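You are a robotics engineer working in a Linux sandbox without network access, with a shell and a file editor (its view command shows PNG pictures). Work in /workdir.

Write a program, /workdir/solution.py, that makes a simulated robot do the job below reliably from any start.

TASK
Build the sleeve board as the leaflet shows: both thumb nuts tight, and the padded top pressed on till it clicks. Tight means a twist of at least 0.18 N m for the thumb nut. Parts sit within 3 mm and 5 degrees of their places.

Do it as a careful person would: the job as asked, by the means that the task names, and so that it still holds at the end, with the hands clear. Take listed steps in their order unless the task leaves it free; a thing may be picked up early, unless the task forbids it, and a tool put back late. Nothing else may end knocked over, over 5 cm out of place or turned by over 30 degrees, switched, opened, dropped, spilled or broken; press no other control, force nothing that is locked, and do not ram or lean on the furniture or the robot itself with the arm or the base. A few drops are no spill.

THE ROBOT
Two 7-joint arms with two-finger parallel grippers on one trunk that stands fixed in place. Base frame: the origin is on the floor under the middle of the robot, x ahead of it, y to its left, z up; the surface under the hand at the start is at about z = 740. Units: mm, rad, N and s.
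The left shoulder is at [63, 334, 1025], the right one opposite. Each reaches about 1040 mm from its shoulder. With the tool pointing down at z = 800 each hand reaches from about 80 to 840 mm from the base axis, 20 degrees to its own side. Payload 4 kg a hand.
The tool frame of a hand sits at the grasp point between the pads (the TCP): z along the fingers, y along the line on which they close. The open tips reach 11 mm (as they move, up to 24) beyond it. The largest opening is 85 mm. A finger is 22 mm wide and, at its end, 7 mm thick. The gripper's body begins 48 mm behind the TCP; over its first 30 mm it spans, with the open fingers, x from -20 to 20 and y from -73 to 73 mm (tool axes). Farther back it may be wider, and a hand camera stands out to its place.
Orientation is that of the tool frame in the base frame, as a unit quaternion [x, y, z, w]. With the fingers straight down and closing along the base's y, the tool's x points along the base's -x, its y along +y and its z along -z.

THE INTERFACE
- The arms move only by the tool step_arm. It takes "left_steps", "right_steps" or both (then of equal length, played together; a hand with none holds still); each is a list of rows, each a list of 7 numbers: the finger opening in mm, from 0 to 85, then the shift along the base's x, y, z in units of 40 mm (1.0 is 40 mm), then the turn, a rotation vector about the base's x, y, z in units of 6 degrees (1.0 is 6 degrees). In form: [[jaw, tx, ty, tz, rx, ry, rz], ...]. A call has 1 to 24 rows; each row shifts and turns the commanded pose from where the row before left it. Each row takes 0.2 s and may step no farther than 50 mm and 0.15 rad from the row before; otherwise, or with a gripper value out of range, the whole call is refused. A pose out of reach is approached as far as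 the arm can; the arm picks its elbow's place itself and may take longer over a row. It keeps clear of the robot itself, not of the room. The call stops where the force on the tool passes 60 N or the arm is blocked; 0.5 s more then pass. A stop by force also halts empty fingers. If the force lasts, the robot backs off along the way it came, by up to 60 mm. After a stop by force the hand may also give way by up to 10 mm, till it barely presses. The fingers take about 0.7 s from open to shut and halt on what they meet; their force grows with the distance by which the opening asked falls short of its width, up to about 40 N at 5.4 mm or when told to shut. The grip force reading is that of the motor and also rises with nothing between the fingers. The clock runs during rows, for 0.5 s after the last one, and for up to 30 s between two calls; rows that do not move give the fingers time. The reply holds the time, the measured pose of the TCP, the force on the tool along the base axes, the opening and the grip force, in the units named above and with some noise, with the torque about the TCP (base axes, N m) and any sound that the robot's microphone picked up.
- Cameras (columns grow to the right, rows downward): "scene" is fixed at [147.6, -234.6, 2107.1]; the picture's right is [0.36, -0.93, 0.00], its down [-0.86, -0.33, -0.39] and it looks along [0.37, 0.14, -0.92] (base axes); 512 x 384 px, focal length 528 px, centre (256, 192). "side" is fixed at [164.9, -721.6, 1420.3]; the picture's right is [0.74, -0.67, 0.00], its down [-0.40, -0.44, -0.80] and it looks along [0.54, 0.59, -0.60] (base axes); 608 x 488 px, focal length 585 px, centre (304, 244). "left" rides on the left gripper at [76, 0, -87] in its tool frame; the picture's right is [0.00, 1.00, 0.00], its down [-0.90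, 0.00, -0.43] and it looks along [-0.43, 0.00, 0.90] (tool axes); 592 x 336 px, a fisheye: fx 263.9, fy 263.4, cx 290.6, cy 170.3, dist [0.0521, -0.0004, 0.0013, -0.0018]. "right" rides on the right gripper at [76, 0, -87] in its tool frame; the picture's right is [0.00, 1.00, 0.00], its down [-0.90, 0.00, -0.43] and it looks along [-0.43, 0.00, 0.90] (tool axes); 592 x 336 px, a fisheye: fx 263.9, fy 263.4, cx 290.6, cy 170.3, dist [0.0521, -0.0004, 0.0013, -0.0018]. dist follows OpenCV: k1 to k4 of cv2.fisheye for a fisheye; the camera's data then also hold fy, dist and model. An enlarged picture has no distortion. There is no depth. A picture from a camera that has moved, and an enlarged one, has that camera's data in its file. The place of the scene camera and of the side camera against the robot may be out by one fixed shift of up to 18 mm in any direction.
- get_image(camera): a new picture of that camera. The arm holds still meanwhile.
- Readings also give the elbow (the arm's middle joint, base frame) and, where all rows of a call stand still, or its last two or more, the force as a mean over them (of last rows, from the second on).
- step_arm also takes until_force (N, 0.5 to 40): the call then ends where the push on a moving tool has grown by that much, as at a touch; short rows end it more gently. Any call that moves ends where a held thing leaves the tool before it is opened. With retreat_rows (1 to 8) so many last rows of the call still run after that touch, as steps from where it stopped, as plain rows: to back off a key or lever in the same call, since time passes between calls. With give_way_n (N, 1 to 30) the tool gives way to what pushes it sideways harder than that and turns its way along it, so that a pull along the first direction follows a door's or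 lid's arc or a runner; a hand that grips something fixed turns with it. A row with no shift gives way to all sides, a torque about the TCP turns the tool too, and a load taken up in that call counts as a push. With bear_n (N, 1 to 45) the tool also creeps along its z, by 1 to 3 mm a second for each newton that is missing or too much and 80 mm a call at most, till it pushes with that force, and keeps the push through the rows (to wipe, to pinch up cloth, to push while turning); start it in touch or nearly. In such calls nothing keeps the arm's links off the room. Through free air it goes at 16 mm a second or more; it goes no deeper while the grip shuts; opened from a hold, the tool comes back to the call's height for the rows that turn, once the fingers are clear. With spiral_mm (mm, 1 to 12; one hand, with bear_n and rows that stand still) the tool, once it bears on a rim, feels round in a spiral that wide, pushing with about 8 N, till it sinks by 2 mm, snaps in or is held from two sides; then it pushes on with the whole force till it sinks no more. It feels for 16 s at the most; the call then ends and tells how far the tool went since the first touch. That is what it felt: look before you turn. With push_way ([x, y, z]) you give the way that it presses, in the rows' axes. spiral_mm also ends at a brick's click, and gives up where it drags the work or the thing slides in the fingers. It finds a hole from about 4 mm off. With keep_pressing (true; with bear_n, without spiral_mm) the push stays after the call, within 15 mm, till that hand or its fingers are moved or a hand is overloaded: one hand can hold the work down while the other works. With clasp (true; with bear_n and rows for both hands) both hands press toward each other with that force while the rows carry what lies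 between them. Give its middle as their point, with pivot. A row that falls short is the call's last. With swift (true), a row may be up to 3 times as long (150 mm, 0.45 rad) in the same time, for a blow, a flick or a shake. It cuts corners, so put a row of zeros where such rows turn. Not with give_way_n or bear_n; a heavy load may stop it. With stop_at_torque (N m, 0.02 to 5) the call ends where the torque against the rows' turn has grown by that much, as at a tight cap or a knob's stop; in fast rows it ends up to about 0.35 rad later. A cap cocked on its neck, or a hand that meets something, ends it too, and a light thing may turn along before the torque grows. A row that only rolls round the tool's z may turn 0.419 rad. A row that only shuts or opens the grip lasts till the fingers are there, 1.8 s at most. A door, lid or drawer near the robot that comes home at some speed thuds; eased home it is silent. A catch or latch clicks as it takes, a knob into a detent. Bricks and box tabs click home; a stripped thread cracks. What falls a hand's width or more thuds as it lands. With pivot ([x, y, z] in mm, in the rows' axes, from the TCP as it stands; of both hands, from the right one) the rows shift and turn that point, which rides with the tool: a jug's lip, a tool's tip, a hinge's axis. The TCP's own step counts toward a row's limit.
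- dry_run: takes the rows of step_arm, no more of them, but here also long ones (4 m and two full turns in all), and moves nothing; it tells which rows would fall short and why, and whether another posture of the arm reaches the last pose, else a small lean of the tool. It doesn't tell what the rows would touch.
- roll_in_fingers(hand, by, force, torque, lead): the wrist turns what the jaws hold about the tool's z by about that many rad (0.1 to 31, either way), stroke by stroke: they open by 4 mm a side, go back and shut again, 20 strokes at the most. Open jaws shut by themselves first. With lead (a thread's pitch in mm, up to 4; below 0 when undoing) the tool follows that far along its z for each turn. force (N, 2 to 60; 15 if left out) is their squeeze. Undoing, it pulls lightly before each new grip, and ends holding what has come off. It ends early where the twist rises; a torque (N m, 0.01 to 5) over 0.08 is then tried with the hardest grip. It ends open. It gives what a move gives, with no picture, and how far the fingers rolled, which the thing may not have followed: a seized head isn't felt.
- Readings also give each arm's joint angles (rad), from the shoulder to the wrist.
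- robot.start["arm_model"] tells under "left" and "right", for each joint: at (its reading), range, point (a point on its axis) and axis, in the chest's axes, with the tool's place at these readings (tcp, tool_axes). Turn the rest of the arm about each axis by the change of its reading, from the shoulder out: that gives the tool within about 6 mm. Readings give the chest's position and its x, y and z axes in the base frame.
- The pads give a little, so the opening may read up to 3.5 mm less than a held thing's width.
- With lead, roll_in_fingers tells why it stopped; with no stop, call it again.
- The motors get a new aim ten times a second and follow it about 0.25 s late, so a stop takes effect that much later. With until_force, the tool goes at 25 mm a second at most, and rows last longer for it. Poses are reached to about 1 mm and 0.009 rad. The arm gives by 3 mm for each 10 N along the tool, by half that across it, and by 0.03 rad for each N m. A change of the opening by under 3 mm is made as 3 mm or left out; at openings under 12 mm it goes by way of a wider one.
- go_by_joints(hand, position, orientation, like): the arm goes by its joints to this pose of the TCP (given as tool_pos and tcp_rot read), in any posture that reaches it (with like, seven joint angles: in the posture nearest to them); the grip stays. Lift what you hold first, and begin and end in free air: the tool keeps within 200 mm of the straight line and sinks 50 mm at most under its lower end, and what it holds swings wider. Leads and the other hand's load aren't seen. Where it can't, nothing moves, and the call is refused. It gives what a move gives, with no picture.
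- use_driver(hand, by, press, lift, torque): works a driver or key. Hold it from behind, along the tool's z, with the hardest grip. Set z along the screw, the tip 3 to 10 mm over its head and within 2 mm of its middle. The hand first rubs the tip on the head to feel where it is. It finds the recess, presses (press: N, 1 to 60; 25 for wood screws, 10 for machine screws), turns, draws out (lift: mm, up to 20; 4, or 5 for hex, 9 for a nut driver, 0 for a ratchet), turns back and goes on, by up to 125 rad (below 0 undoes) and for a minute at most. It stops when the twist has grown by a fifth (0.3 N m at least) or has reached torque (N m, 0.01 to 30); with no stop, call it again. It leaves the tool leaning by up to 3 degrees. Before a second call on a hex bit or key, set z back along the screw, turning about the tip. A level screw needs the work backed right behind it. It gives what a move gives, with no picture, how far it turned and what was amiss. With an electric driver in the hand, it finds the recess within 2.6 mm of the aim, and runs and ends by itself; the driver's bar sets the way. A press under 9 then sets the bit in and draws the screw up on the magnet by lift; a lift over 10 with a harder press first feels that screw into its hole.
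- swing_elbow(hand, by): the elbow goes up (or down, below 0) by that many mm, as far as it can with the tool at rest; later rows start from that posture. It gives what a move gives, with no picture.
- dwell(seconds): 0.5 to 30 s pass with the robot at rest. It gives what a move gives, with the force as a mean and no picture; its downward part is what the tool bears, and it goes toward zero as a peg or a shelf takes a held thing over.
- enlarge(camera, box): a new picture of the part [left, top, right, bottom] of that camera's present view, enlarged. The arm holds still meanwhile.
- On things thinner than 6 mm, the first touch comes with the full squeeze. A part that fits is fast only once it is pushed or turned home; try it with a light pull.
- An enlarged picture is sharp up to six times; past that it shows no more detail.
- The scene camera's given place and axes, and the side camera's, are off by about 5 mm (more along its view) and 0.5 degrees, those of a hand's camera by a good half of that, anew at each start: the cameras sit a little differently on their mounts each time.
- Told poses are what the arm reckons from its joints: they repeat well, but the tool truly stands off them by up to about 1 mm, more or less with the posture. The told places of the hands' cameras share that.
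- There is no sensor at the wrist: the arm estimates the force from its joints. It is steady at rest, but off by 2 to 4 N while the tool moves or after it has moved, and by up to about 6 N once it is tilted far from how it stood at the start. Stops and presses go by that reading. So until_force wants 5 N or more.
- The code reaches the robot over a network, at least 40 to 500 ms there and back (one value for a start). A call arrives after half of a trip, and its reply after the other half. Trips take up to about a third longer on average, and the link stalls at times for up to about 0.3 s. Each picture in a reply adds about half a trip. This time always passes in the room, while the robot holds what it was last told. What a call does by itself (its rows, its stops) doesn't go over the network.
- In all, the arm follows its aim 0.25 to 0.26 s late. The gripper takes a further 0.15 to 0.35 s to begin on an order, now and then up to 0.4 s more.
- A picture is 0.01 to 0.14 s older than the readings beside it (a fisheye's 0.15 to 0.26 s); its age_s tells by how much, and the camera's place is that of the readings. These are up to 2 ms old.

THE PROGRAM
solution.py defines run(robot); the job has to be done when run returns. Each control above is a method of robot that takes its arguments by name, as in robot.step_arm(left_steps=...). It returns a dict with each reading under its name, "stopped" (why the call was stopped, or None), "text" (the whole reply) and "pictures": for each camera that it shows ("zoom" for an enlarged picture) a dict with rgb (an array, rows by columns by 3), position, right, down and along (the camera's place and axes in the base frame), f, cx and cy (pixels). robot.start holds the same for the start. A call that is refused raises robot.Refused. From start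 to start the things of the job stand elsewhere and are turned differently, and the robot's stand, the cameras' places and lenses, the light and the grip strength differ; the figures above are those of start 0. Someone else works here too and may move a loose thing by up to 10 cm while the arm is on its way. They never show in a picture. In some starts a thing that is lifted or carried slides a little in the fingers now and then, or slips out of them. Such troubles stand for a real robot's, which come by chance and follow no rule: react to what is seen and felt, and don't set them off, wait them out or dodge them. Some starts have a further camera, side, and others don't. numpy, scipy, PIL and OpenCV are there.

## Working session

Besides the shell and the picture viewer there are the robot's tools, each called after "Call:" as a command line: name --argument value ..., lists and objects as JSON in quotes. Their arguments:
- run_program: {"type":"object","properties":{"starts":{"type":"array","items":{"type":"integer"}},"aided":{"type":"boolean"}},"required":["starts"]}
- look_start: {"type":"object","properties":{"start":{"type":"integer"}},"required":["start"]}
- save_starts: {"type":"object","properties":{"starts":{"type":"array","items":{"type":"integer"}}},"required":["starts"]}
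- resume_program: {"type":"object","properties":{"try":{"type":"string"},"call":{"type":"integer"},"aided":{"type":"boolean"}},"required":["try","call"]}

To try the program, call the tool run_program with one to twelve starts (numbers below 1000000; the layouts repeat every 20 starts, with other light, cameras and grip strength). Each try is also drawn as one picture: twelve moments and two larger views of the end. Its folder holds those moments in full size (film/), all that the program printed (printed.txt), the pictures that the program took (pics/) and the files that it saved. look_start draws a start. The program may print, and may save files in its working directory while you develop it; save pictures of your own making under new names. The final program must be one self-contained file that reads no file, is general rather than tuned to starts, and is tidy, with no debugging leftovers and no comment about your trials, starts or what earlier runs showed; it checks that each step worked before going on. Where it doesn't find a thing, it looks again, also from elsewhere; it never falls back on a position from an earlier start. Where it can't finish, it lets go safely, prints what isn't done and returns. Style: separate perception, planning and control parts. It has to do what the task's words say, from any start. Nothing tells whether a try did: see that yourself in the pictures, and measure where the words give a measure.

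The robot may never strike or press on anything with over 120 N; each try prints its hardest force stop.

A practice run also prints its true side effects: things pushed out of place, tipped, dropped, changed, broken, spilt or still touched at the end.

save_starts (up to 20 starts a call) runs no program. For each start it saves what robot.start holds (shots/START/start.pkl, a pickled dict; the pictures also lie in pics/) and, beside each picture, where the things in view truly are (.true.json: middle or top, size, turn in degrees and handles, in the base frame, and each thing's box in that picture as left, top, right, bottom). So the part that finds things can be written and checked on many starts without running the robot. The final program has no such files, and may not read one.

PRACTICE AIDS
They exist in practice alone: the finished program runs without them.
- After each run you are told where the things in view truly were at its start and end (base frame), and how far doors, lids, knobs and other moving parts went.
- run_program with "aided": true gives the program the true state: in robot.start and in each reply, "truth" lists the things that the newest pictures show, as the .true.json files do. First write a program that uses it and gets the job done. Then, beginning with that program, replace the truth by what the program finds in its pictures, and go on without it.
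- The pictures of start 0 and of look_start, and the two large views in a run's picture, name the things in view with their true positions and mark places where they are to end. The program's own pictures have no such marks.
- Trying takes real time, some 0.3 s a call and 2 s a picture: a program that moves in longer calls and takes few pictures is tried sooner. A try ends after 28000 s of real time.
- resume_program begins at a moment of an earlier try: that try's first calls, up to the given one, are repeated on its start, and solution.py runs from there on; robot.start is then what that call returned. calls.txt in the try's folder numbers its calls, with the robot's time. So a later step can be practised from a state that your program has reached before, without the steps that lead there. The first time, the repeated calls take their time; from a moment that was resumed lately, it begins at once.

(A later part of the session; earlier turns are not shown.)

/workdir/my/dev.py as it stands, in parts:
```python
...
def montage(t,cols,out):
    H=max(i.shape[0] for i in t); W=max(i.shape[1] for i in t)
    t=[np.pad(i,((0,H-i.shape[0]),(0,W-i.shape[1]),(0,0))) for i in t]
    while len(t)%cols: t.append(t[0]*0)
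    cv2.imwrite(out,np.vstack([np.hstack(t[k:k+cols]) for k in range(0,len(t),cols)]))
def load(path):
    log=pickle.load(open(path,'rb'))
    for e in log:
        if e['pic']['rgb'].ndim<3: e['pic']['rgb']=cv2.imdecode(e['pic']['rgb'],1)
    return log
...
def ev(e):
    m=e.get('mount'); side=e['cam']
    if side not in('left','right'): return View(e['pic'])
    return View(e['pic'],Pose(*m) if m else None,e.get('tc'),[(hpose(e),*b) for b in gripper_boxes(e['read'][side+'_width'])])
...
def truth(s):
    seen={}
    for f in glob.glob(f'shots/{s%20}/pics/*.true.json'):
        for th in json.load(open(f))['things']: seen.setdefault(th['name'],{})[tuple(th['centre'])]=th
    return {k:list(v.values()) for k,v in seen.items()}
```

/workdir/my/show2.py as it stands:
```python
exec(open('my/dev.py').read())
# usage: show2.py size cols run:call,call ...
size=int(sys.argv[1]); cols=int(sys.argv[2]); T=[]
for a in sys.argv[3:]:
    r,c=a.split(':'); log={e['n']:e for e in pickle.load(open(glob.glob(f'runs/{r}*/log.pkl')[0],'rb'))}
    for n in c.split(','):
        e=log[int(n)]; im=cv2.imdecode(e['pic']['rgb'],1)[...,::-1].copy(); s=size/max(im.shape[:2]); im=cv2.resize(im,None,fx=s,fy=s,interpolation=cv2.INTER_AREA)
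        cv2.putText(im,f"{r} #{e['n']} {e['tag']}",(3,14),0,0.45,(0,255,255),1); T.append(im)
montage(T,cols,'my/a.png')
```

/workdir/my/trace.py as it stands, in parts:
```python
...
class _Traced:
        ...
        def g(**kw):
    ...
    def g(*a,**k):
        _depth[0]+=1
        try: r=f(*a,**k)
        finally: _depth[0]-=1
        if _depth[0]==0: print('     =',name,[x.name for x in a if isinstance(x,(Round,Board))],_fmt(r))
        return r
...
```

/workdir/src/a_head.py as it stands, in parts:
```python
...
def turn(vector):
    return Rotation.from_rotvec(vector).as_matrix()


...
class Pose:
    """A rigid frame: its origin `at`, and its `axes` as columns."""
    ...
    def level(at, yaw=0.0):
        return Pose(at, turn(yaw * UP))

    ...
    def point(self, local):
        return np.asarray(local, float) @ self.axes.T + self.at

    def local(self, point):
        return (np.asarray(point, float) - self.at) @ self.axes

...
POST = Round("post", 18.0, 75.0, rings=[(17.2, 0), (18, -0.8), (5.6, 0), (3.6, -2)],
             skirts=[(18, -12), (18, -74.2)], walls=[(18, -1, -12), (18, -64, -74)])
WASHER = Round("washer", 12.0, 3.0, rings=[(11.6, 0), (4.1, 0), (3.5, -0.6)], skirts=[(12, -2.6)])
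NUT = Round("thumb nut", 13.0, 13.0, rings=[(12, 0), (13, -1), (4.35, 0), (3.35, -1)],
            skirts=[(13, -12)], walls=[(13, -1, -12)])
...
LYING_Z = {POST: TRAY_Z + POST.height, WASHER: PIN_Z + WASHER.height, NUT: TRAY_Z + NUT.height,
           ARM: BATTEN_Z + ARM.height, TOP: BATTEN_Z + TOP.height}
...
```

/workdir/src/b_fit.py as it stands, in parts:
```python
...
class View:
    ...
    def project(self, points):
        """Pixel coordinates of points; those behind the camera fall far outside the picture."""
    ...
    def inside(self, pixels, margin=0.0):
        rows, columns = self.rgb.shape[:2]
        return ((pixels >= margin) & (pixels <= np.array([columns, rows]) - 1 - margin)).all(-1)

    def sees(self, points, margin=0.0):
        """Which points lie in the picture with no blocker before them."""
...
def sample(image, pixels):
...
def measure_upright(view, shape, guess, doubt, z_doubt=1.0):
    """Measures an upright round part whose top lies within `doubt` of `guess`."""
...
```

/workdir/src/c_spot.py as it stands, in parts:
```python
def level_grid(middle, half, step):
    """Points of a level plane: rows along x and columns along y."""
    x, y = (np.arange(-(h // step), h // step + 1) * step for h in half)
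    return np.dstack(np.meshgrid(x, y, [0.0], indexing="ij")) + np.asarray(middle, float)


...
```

View /workdir/runs/009_start51/film.png

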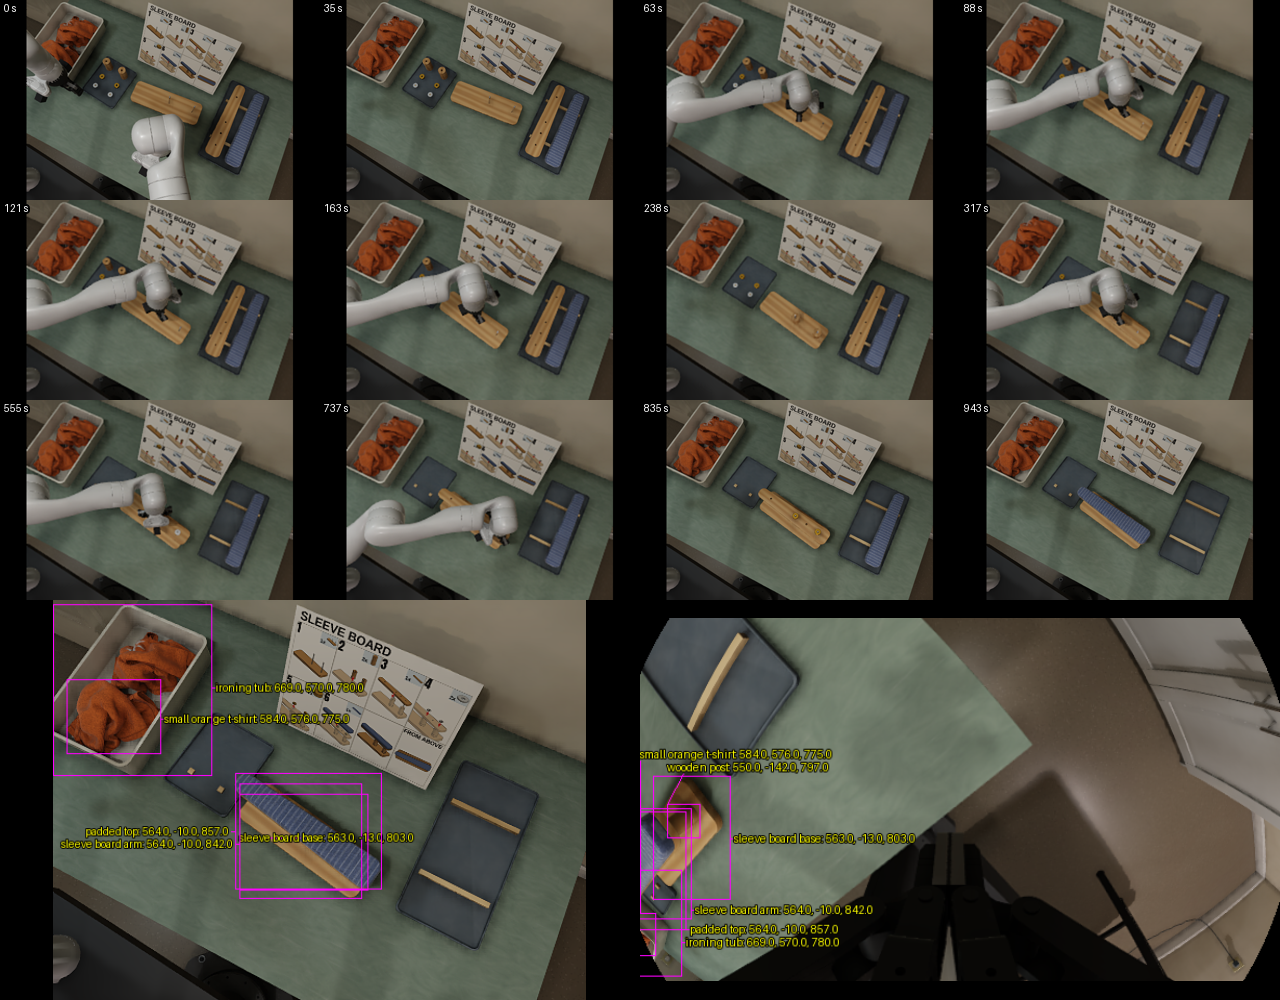

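```bash
cd /workdir && awk '/spot_board \[.arm/{f=1} f' runs/009_start38/trace.txt | sed -n 10,36p | cut -c1-200;  awk '/spot_board \[.arm/{f=1} f' runs/009_start54/trace.txt | sed -n 12,28p | cut -c1-200; awk '/spot_board \[.padded/{f=1} f' runs/009_start54/trace.txt | grep "step r" | cut -c1-150 | head -24
```

```text
  #69 138.4 (1s) fetch_board<fit_board step r  [769.5, -277.6, 911.0] F[1.2, 1.0, 1.8] Tz-0.01 w76.3 j-0.04  
  #70 143.9 (3s) fetch_board<fit_board step r until=7.0 [785.5, -275.6, 805.9] F[-0.5, -0.5, 3.8] Tz0.03 w76.3 j-0.04  
  #71 145.9 (1s) fetch_board<fit_board step r until=7.0 [785.7, -275.3, 773.7] F[0.7, 0.1, 2.0] Tz-0.03 w76.3 j-0.04  
  #72 147.7 (2s) fetch_board<fit_board step r  [785.7, -275.7, 774.4] F[0.2, 0.0, 2.9] Tz-0.03 w59.5 j-0.04  
  #73 pic right (1s) measure_held_board<fetch_board
     = measure_held ['arm'] ([-13.94  -0.3   -0.35] r[ 0.04 -1.99  0.07] 0.93)
  #74 150.4 (2s) fetch_board<fit_board step r  [769.7, -276.7, 910.2] F[1.4, 0.3, -2.1] Tz-0.06 w59.5 j-0.04  
  #75 152.5 (2s) fetch_board<fit_board step r  [589.7, -281.1, 910.8] F[1.8, -0.7, -0.9] Tz-0.09 w59.2 j-0.07  
  #76 156.6 (4s) sight_seat<fit_board step r  [498.2, 84.7, 925.2] F[-0.1, 0.4, -0.3] Tz-0.07 w59.2 j-2.43  
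  #77 pic right (1s) sight_seat<fit_board
     = measure_upright ['bolt'] ([552.66  32.92 867.03] r[0. 0. 0.] 0.72)
  #78 158.8 (2s) sight_seat<fit_board step r  [518.9, 181.3, 924.8] F[-0.8, -1.5, -1.2] Tz-0.03 w59.2 j-2.63  
  #79 pic right (1s) sight_seat<fit_board
     = measure_upright ['bolt'] ([586.64 143.56 867.03] r[0. 0. 0.] 0.70)
  #80 161.5 (2s) fit_board step r  [551.5, 30.6, 892.1] F[1.4, -0.5, 0.4] Tz-0.01 w59.2 j-2.32  
  #81 pic right (1s) measure_held_board<fit_board
     = measure_held ['arm'] ([-7.51  0.13 -6.85] r[ 0.03 -3.79 -0.03] 0.94)
  #82 163.0 (1s) lower<fit_board step r  [550.1, 24.8, 896.3] F[0.8, -0.5, -2.4] Tz0.06 w59.2 j-2.33  
  #83 164.3 (1s) lower<fit_board step r  [549.9, 24.3, 893.2] F[1.7, -0.4, -0.8] Tz-0.04 w59.2 j-2.32  
  #84 165.5 (1s) lower<fit_board step r  [550.0, 23.5, 889.6] F[0.3, 0.7, -0.7] Tz0.02 w59.2 j-2.33  
  #85 169.2 (4s) lower<fit_board step r until=7.0 [549.9, 24.1, 856.2] F[0.2, 0.1, 1.2] Tz-0.01 w59.2 j-2.32  stopped in row 14 (right hand): TOUCH
  #86 170.6 (1s) fit_board step r  [550.0, 24.1, 856.4] F[0.2, 0.1, 3.3] Tz-0.02 w74.8 j-2.32  
  #87 172.2 (1s) fit_board step r  [550.2, 24.0, 910.6] F[-0.7, 0.7, 2.0] Tz-0.11 w74.8 j-2.33  
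  #88 175.1 (1s) fit_board step r  [570.4, -17.0, 1080.2] F[1.1, -0.3, 0.9] Tz0.0 w74.8 j-1.43  
  #89 pic right (1s) fit_board
     = measure_board ['arm'] ([547.95  17.56 848.93] r[ 0.    0.   72.77] 0.73)
  #90 179.9 (2s) use<fit_round step r  [350.3, -560.1, 1001.1] F[-0.9, 0.6, 0.3] Tz-0.04 w74.8 j0.12  
  #89 201.4 (1s) fetch_board<fit_board step r until=7.0 [721.9, -265.0, 776.3] F[-0.9, -1.4, 0.1] Tz0.22 w76.3 j0.08  
  #90 203.5 (2s) fetch_board<fit_board step r  [721.8, -264.7, 776.7] F[-0.6, -1.5, 0.8] Tz0.17 w59.5 j0.08  
  #91 pic right (1s) measure_held_board<fetch_board
     = measure_held ['arm'] ([-15.72  -0.1    0.69] r[-0.38  0.39 -0.16] 0.93)
  #92 206.2 (3s) fetch_board<fit_board step r  [722.4, -265.0, 910.6] F[-0.2, -1.4, -1.1] Tz0.04 w59.5 j0.07  
  #93 208.1 (2s) fetch_board<fit_board step r  [591.1, -284.7, 909.9] F[0.6, -0.5, -0.8] Tz0.08 w59.5 j0.09  
  #94 211.3 (3s) sight_seat<fit_board step r  [552.9, 1.0, 924.9] F[-0.4, -1.4, -2.3] Tz0.15 w59.5 j-1.35  
  #95 pic right (1s) sight_seat<fit_board
     = measure_upright ['bolt'] ([627.95  12.92 867.04] r[0. 0. 0.] 0.79)
  #96 214.1 (2s) sight_seat<fit_board step r  [481.3, 91.4, 925.0] F[0.0, -1.1, -2.4] Tz0.17 w59.1 j-1.55  
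  #97 pic right (1s) sight_seat<fit_board
     = measure_upright ['bolt'] ([556.28 102.75 867.06] r[0. 0. 0.] 0.78)
  #98 217.3 (3s) fit_board step r  [629.5, 10.9, 892.1] F[-0.2, -1.6, -2.1] Tz-0.04 w59.1 j-1.33  
  #99 pic right (1s) measure_held_board<fit_board
     = measure_held ['arm'] ([-11.78  -0.21  -2.27] r[-0.36 -0.4  -0.12] 0.96)
  #100 219.2 (2s) lower<fit_board step r  [632.3, 8.2, 892.2] F[-0.5, -1.1, -3.3] Tz0.08 w59.1 j-1.33  
  #101 220.7 (1s) lower<fit_board step r  [631.3, 8.1, 888.8] F[-0.2, -1.5, -1.4] Tz0.16 w59.1 j-1.34  
  #216 821.5 (3s) find_board<fetch_board step r  [702.2, -394.0, 1050.5] F[0.0, -0.5, 0.5] Tz0.02 w84.7 j-1.43  
  #219 827.9 (3s) fetch_board<fit_board step r  [735.0, -356.7, 911.2] F[0.3, -0.2, 1.4] Tz0.19 w76.6 j0.27  
  #221 829.5 (1s) fetch_board<fit_board step r  [734.9, -356.8, 911.1] F[0.1, -0.5, 1.1] Tz0.09 w76.6 j0.28  
  #222 835.1 (3s) fetch_board<fit_board step r until=7.0 [735.0, -356.9, 793.8] F[0.9, -0.5, 1.1] Tz0.23 w76.6 j0.30  
  #223 836.5 (1s) fetch_board<fit_board step r until=7.0 [735.2, -357.2, 781.8] F[0.6, -0.3, 1.7] Tz0.24 w76.6 j0.31  
  #224 838.7 (2s) fetch_board<fit_board step r  [735.1, -357.1, 781.8] F[-0.2, 0.0, 1.8] Tz0.12 w59.5 j0.31  
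  #226 841.5 (2s) fetch_board<fit_board step r  [734.3, -357.2, 918.4] F[0.4, -0.3, -0.7] Tz-0.13 w59.5 j0.27  
  #227 843.7 (2s) fetch_board<fit_board step r  [590.5, -378.9, 917.8] F[0.8, -0.9, -0.4] Tz0.04 w59.5 j0.39  
  #228 847.8 (4s) sight_seat<fit_board step r  [518.3, 44.0, 933.5] F[-0.3, -0.1, -0.6] Tz-0.11 w59.1 j-1.35  
  #230 852.7 (4s) use<find_base step r  [349.7, -561.8, 1000.5] F[0.6, -0.1, 0.1] Tz0.18 w59.1 j0.24  
  #246 886.9 (5s) sight_seat<fit_board step r  [519.7, 44.9, 933.7] F[1.0, -0.5, -1.5] Tz0.14 w58.8 j-1.34  
  #248 891.9 (4s) use<find_base step r  [350.8, -559.4, 1001.4] F[0.9, -0.5, -0.8] Tz-0.01 w58.8 j0.22  
  #264 926.3 (5s) sight_seat<fit_board step r  [518.1, 44.3, 932.8] F[0.9, -0.3, -1.5] Tz0.09 w58.8 j-1.35  
  #266 931.2 (4s) use<find_base step r  [349.7, -561.1, 999.7] F[1.4, -0.9, -0.4] Tz0.14 w58.8 j0.23  
  #282 966.5 (5s) sight_seat<fit_board step r  [518.8, 45.7, 933.4] F[0.3, -0.7, 0.1] Tz0.08 w58.8 j-1.35  
  #284 971.3 (4s) use<find_base step r  [350.8, -559.4, 1000.5] F[1.5, -0.8, -1.0] Tz0.0 w58.8 j0.24  
  #300 1006.3 (5s) sight_seat<fit_board step r  [518.0, 45.3, 934.0] F[0.7, -1.6, 0.5] Tz0.11 w58.8 j-1.35  
  #302 1011.2 (4s) use<find_base step r  [349.5, -560.1, 1001.2] F[1.1, -0.5, -0.5] Tz-0.04 w58.8 j0.23  
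  #317 1044.5 (5s) sight_seat<fit_board step r  [519.0, 44.0, 932.8] F[0.5, -1.2, -0.6] Tz0.04 w58.8 j-1.33  
  #319 1049.3 (5s) use<find_base step r  [350.8, -560.7, 1000.0] F[-0.1, 0.3, 0.1] Tz0.19 w58.8 j0.24  
```

```bash
cd /workdir && python3 my/show2.py 480 3 009_start38:73,81,77 009_start54:229,247,318
```

```text
(no output)
```

View /workdir/my/a.png

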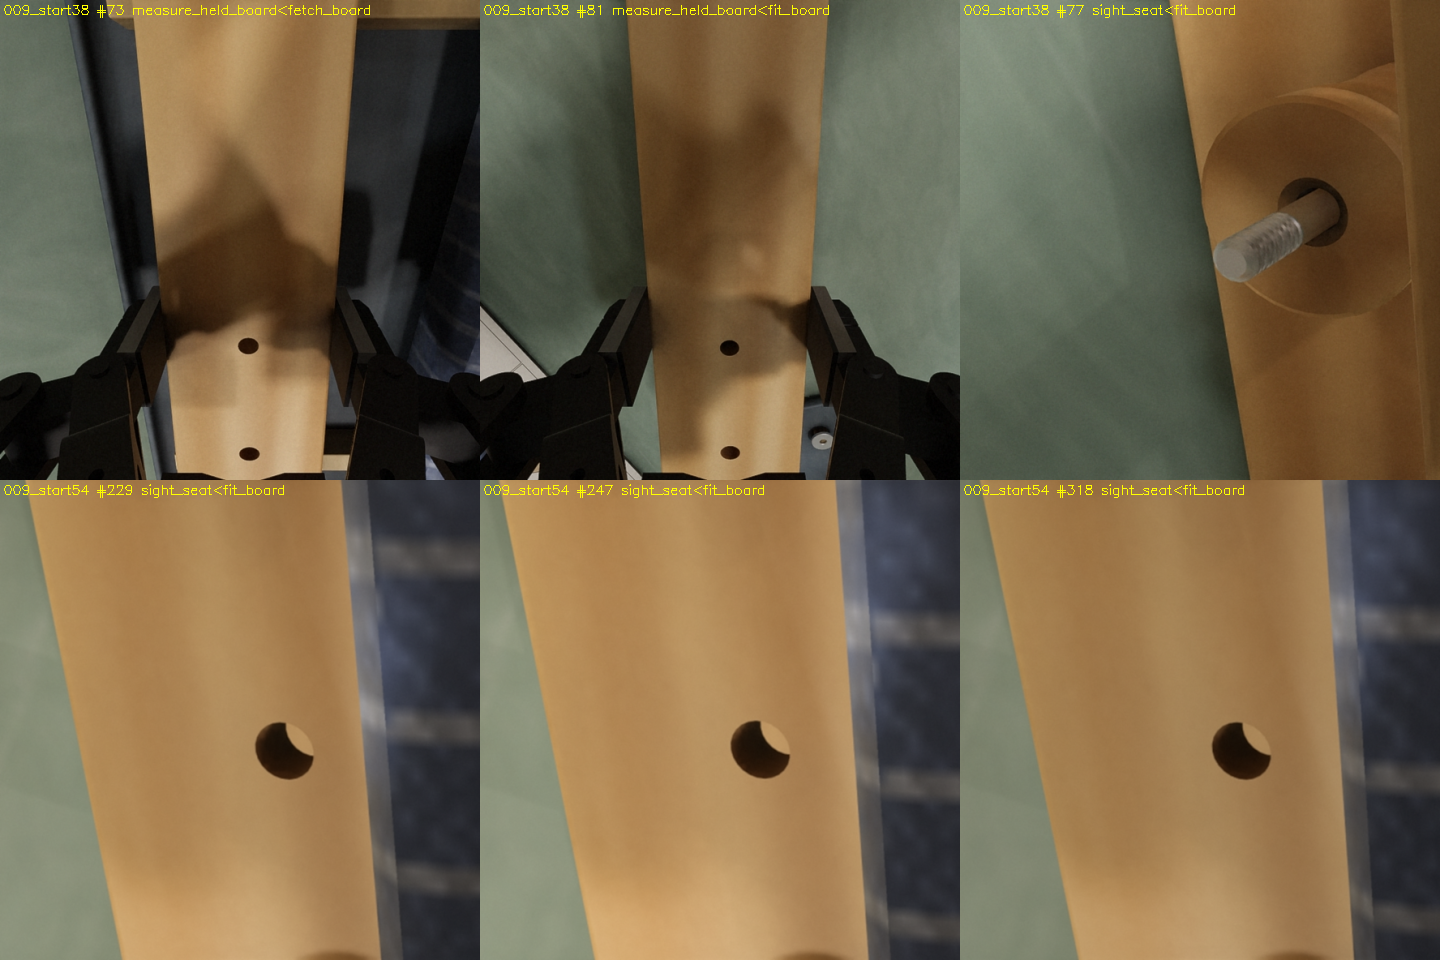

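```bash
cd /workdir
cat > my/t11.py <<'E'
exec(open('my/dev.py').read())
T=[]
for run,ns,P in [('009_start25',(218,220,225),([802.41,-359.84,786],-175.05)),('009_start47',(200,202,207),([803.09,-283.95,786],-165.38)),('009_start51',(247,249,254),([734.18,-401.9,786],-177.11)),('009_start54',(218,220,225),([748.32,-354.69,786],-171.38))]:
    log={e['n']:e for e in load(f'runs/{run}/log.pkl')}
    p=Pose.level(P[0],np.radians(P[1]))
    for n in ns:
        v=ev(log[n]); g=level_grid([0,0,0],(195,42),0.27).transpose(1,0,2)
        im=sample(v.rgb,v.project(p.point(g))); im*=v.inside(v.project(p.point(g)))[...,None]
        im=np.clip(im*1.3,0,255).astype(np.uint8)[...,::-1].copy()
        for x in(-182.5,0,182.5): c=int(round((x-g[0,0,0])/0.27)); im[:40,c]=(0,0,255); im[150:160,c]=(0,0,255)
        print(run,n,v.rgb.shape,v.picture['f'])
        T.append(im)
montage([T[i] for i in (0,1,2,3,6,9)],1,'my/a.png')
E
python3 my/t11.py
```

```text
009_start25 218 (592, 592, 3) 446.8
009_start25 220 (592, 592, 3) 471.9
009_start25 225 (592, 592, 3) 390.6
009_start47 200 (592, 592, 3) 456.3
009_start47 202 (592, 592, 3) 478.1
009_start47 207 (592, 592, 3) 393.5
009_start51 247 (592, 592, 3) 453.5
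009_start51 249 (592, 592, 3) 468.3
009_start51 254 (592, 592, 3) 387.6
009_start54 218 (592, 592, 3) 468.3
009_start54 220 (592, 592, 3) 474.9
009_start54 225 (592, 592, 3) 390.1
```

View /workdir/my/a.png

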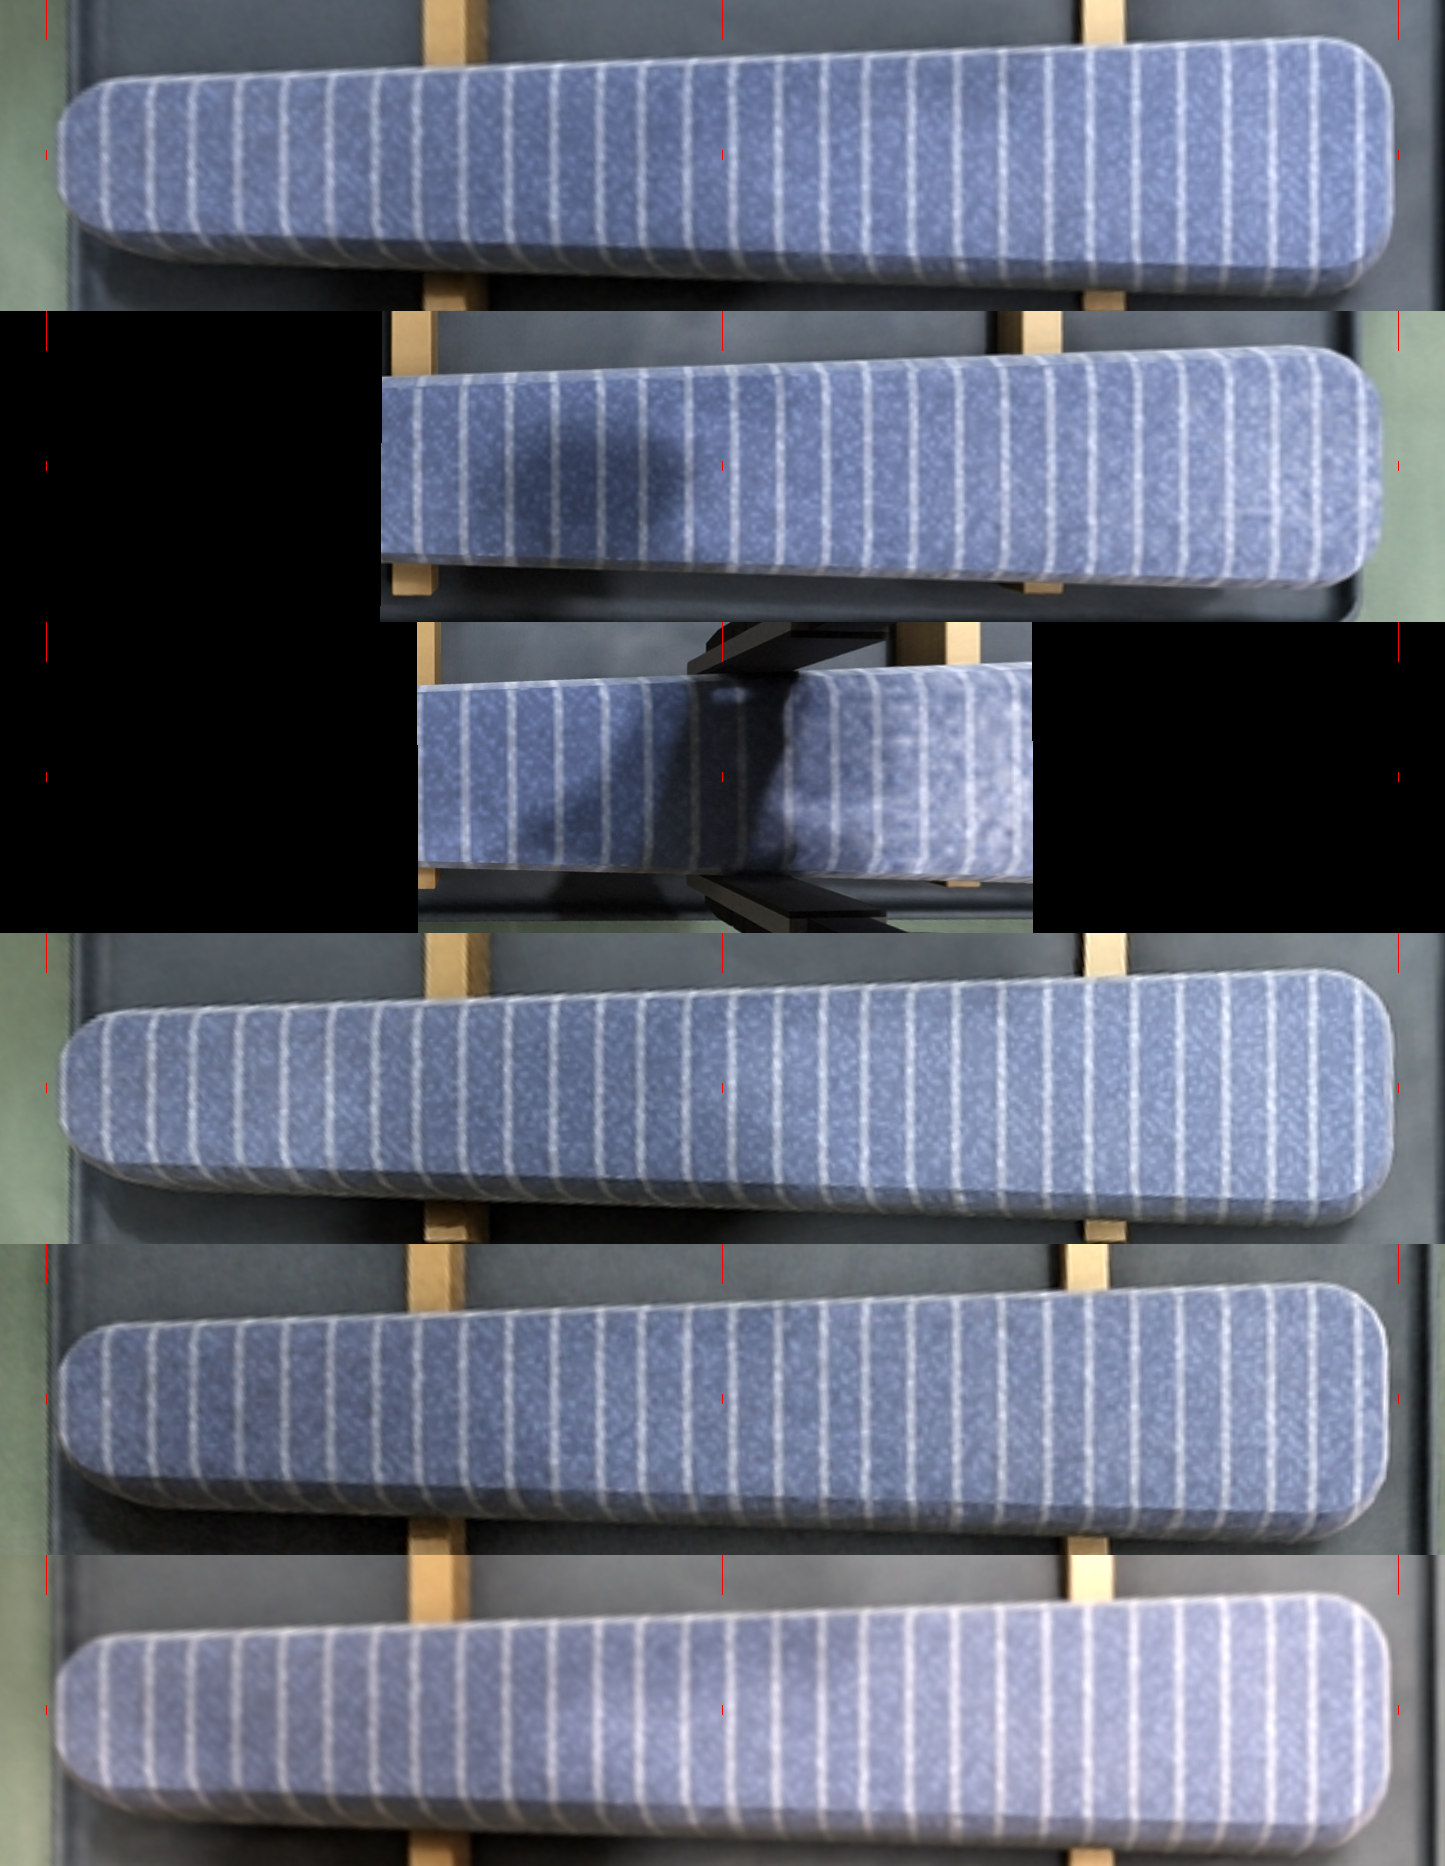

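```bash
cd /workdir && head -c 700 shots/0/pics/*scene.true.json; echo; cat > my/t12.py <<'E'
exec(open('my/dev.py').read())
def solve(S,H,focal):
    rays=np.array([s/np.linalg.norm(s) for _,_,s in S])
    P=np.zeros((len(H),3))
    for t,k,s in S: P[k]=t.point(s)
    def mis(x):
        m=Pose(x[:3],turn(x[3:6])); M=x[7:].reshape(-1,3)
        f=np.array([(t@m).local(M[k]) for t,k,_ in S]); return np.cross(f,rays), np.linalg.norm(f,axis=1)-[np.linalg.norm(s) for _,_,s in S]
    def res(x): return np.r_[mis(x)[0].ravel()/0.15,x[:3]/3,x[3:6]/.006,x[6],(x[9::3]-H)/0.3]
    x=least_squares(res,np.r_[np.zeros(7),P.ravel()],loss='soft_l1',x_scale='jac').x
    return x,*mis(x)
for s in (41,47,51,54,23,25,33,38):
    log=load(f'runs/009_start{s}/log.pkl'); tr=truth(s)
    marks=[(sh,np.r_[t['centre'][:2],LYING_Z[sh]]) for sh,n in((POST,'wooden post'),(WASHER,'washer'),(NUT,'thumb nut')) for t in tr[n]]
    S=[];tags=[];gone=set()
    for e in log:
        if e['cam']!='left' or e['pic'].get('model')=='fisheye': continue
        if not('survey' in e['tag'] or 'fetch_round' in e['tag']): continue
        v=ev(e)
        for k,(sh,p) in enumerate(marks):
            if not v.sees(p[None],40)[0]: continue
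            f,q=measure_upright(v,sh,p,9.0,10.0)
            if q>0.65: S.append((v.told,k,v.camera.local(f.at))); tags.append((e['n'],sh.name[0],'s' if 'survey' in e['tag'] else 'f'))
    H=np.array([p[2] for _,p in marks])
    x,m,d=solve(S,H,0); print(s,'all  ',x[:3],x[3:6]*1e3,'dz',x[9::3]-H,'rms',np.sqrt((m**2).sum(1).mean()))
    dist=np.array([np.linalg.norm(q) for _,_,q in S])
    for nm in 'pwt':
        print('   ',nm,' '.join(f'{dist[i]:.0f}:{d[i]:+.1f}' for i in np.argsort(dist) if tags[i][1]==nm))
    n0=tags[0][0]
    x,m,d=solve([a for a,t in zip(S,tags) if t[2]=='s'],H,0); print('   4views',x[:3],x[3:6]*1e3)
    x,m,d=solve([a for a,t in zip(S,tags) if t[2]=='s' and t[0]!=n0],H,0); print('   3views',x[:3],x[3:6]*1e3)
    M=[e['mount'] for e in log if e['cam']=='left' and e['mount']][0]; print('   used  ',M[0],Rotation.from_matrix(M[1]).as_rotvec()*1e3)
E
time python3 my/t12.py
```

```text
{"time_s": 0.0, "things": [{"name": "sleeve board base", "centre": [578.0, -11.0, 803.0], "size": [340.0, 110.0, 127.0], "yaw": 166.0, "tilt": 0, "foot_top_z": [740.0, 867.0], "box": [182, 172, 261, 288]}, {"name": "sleeve board arm", "centre": [701.0, -332.0, 767.0], "size": [365.0, 69.0, 14.0], "yaw": 179.0, "tilt": 0, "foot_top_z": [760.0, 774.0], "box": [332, 167, 387, 291]}, {"name": "wooden post", "centre": [697.0, 288.0, 783.0], "size": [36.0, 36.0, 75.0], "yaw": -87.0, "tilt": 0, "foot_top_z": [746.0, 821.0], "box": [141, 139, 159, 162]}, {"name": "washer", "centre": [580.0, 282.0, 755.0], "size": [24.0, 24.0, 3.0], "yaw": -87.0, "tilt": 0, "foot_top_z": [754.0, 757.0], "box": [132, 
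41 all   [ 0.896 -2.593 -0.216] [ 6.899  0.419 -3.537] dz [ 0.086 -0.178  0.077 -0.06   0.139 -0.065] rms 0.09001240906793925
    p 110:-0.5 111:-0.3 180:-0.6 188:-0.8 189:-0.6 190:-0.5 195:-0.4 223:-0.8 229:-0.0 251:-1.4 399:-2.5 442:-3.0
    w 241:-0.2 246:+1.9 273:+3.0 274:+2.7 280:+2.5 287:+1.4 308:+2.3 435:+0.4 474:-0.3
    t 241:+0.7 252:+0.8 258:+0.8 270:+0.6 272:-0.3 278:+0.7 301:+0.2 452:-13.5 487:-10.7
   4views [ 1.053 -2.76  -0.093] [ 6.275  0.031 -5.071]
   3views [ 1.428 -2.444  0.585] [ 7.813 -1.936 -1.681]
   used   [ 1.395 -2.444  0.535] [ 7.664 -1.81  -1.551]
47 all   [-2.011 -2.6   -3.284] [-1.625  2.706 -2.751] dz [ 0.155  0.037 -0.056 -0.114 -0.06   0.037] rms 0.20158172673994457
    p 115:-0.8 116:-0.9 187:-0.6 187:-0.4 192:-0.4 196:-1.0 198:-0.1 228:-0.2 230:-0.0 259:-0.3 348:+0.3 367:-0.8
    w 133:-0.1 135:-0.3 245:+0.9 251:+3.6 254:+1.0 256:+0.6 278:+4.4 279:+5.3 279:+5.4 287:+4.6 305:+8.5 426:+4.2 442:+2.3
    t 129:-0.6 129:-0.7 243:+1.8 253:+0.3 253:-0.2 259:+0.0 260:-0.2 275:-1.2 278:+0.2 281:+1.1 281:+2.3 307:-0.5 433:-16.8 442:-11.7
   4views [-1.844 -2.695 -3.736] [-2.537  1.181  2.445]
   3views [-1.462 -2.689 -3.858] [-2.592 -0.046  0.248]
   used   [-1.505 -3.121 -3.606] [-3.852  0.177  0.331]
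51 all   [ 0.469 -3.554 -0.271] [-2.62   0.58  -3.055] dz [ 0.03  -0.038  0.102 -0.118  0.069 -0.045] rms 0.17157760102676523
    p 110:-0.5 111:-0.4 182:-0.0 186:+0.1 192:+0.3 193:-0.0 195:-0.7 226:-0.4 228:+0.3 255:-0.3 381:-0.7 425:-0.9
    w 127:-0.2 129:+0.3 240:+0.3 241:+0.4 246:+3.0 253:+0.8 254:+0.4 273:+4.1 276:+3.3 279:+3.0 287:+2.4 309:+3.7 440:+1.0 480:-0.8
    t 124:-0.2 124:-0.3 241:+1.6 251:-0.3 251:+0.4 254:+1.5 257:+0.9 271:+0.3 275:+1.0 278:-0.2 280:+0.9 305:-0.2 450:-15.5 483:-10.4
   4views [ 0.796 -3.527 -0.134] [-2.507 -0.332 -4.643]
   3views [ 1.068 -2.98   1.765] [ 0.494 -1.981 -0.987]
   used   [ 1.075 -3.045  1.567] [ 0.086 -2.003 -0.995]
54 all   [-0.508 -0.619  9.069] [ 5.413  3.978 -4.126] dz [ 0.075 -0.091  0.039 -0.017  0.09  -0.061] rms 0.1659001235160532
    p 174:-0.5 181:-0.6 184:-0.3 185:-0.4 189:-0.6 218:-0.7 220:-0.7 247:-1.5 351:-1.2 385:-2.4
    w 121:+0.4 122:+0.3 233:+0.8 234:+0.8 236:+2.5 243:+1.2 243:+0.7 261:+3.6 265:+3.3 270:+2.8 282:+2.3 302:+4.0 426:-1.2 455:-3.2
    t 119:+0.1 119:+0.4 233:+0.8 241:+0.5 242:+0.6 244:+1.0 250:+0.4 259:+0.5 267:+0.4 267:+0.3 273:+0.7 297:-0.2 434:-21.1 454:-13.2
   4views [-0.491 -0.626  9.11 ] [ 5.471  4.465 -8.279]
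   3views [ 0.573 -0.874  8.781] [ 4.254 -1.032 -0.759]
   used   [ 0.526 -0.372  6.304] [ 3.889 -0.806 -0.642]
23 all   [-0.929 -1.569 -1.628] [-1.352 -7.742  1.167] dz [ 0.064  0.082 -0.12  -0.136 -0.056  0.152] rms 0.1989574372581634
    p 112:-0.6 113:-0.3 183:-0.5 191:+0.3 194:-0.1 194:-0.1 195:+0.7 224:+0.2 228:+0.8 253:-0.9 383:+0.3 425:-1.4
    w 130:+1.0 133:+0.7 245:+4.6 252:+1.7 255:+2.1 270:+5.9 276:+5.5 282:+5.1 291:+5.0 312:+6.2 431:+4.2 469:+1.8
    t 127:-0.1 251:+0.5 272:-1.2 275:+0.8 277:+1.0 307:-0.2 446:-13.7 478:-9.2
   4views [-0.949 -1.697 -2.128] [-2.056 -7.758  0.064]
   3views [-1.144 -1.352 -1.509] [-0.387 -6.624 -2.119]
   used   [-1.123 -1.374 -1.31 ] [-0.362 -6.727 -2.271]
25 all   [ 0.025 -0.697 -0.996] [ 1.492 -1.461 -1.348] dz [-0.161 -0.02   0.129  0.021 -0.06   0.075] rms 0.1691600369539691
    p 110:-0.5 112:-0.4 185:-0.8 186:+0.0 192:-0.1 194:-0.4 196:-0.5 226:+0.1 228:-0.3 256:-0.7 374:-0.2 410:-1.1
    w 129:+0.2 129:+0.2 249:+3.4 253:+0.8 255:+0.7 274:+4.5 276:+4.5 277:+4.6 287:+3.6 307:+6.0 422:+4.3 457:+1.9
    t 126:-0.4 127:-0.4 242:+1.6 251:+0.3 251:-0.1 257:+0.4 259:-0.7 271:+0.5 277:-0.2 278:+0.1 281:+0.8 306:-0.8 438:-13.5 467:-11.2
   4views [-0.196 -0.476 -0.554] [ 2.281 -0.942  0.551]
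   3views [-0.163 -0.4    0.076] [ 2.883 -1.034  0.19 ]
   used   [-0.169 -0.57   0.124] [ 2.334 -0.99   0.195]
33 all   [-0.579 -0.993 -2.324] [2.076 1.564 2.89 ] dz [ 0.239 -0.012  0.028  0.007 -0.112 -0.136] rms 0.33724830886298657
    p 185:+0.1 188:-0.3 194:+0.1 196:-0.2 196:+0.0 228:+0.3 229:-0.1 257:-0.4 356:-0.5 386:-2.0
    w 128:+0.5 249:+3.6 254:+1.2 255:+1.2 275:+4.4 278:+4.1 280:+4.0 289:+4.1 310:+5.3 430:+3.2 454:+2.3
    t 195:+4.4 242:+2.2 252:+0.8 252:+1.1 252:+0.7 253:+0.5 256:+2.2 260:+0.8 271:+1.3 279:+1.1 279:+0.7 283:+1.5 306:+1.2 439:-18.3 457:-12.4
   4views [-0.346 -1.317 -1.348] [1.369 0.415 5.207]
   3views [-0.597 -1.372  0.042] [1.774 2.036 0.838]
   used   [-0.591 -1.859  0.583] [0.308 2.059 0.825]
38 all   [ 2.754 -2.021 -7.725] [-2.334 -1.3    6.726] dz [ 0.065 -0.019 -0.018 -0.045 -0.043  0.042] rms 0.21731211320243288
    p 189:-0.5 190:-0.2 197:-0.1 198:-0.8 201:-0.4 231:+0.7 232:+0.2 261:+0.0 361:+1.1 394:-0.7
    w 133:-0.5 134:-0.2 251:+4.3 259:+1.0 260:+1.3 277:+6.4 280:+6.5 280:+5.5 289:+5.2 308:+8.9 431:+5.8 458:+4.7
    t 256:+0.9 256:+0.6 256:+1.2 257:+0.8 257:+1.0 277:-0.6 280:+0.4 283:+0.9 311:-0.9 436:-11.4 461:-9.6
   4views [ 2.708 -1.629 -7.15 ] [-1.068 -1.356  7.375]
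   3views [ 2.372 -2.039 -4.722] [-1.647  0.875 -0.216]
   used   [ 2.466 -3.251 -4.432] [-5.526  0.593 -0.173]
real	0m22.857s
user	0m22.610s
sys	0m0.580s
```

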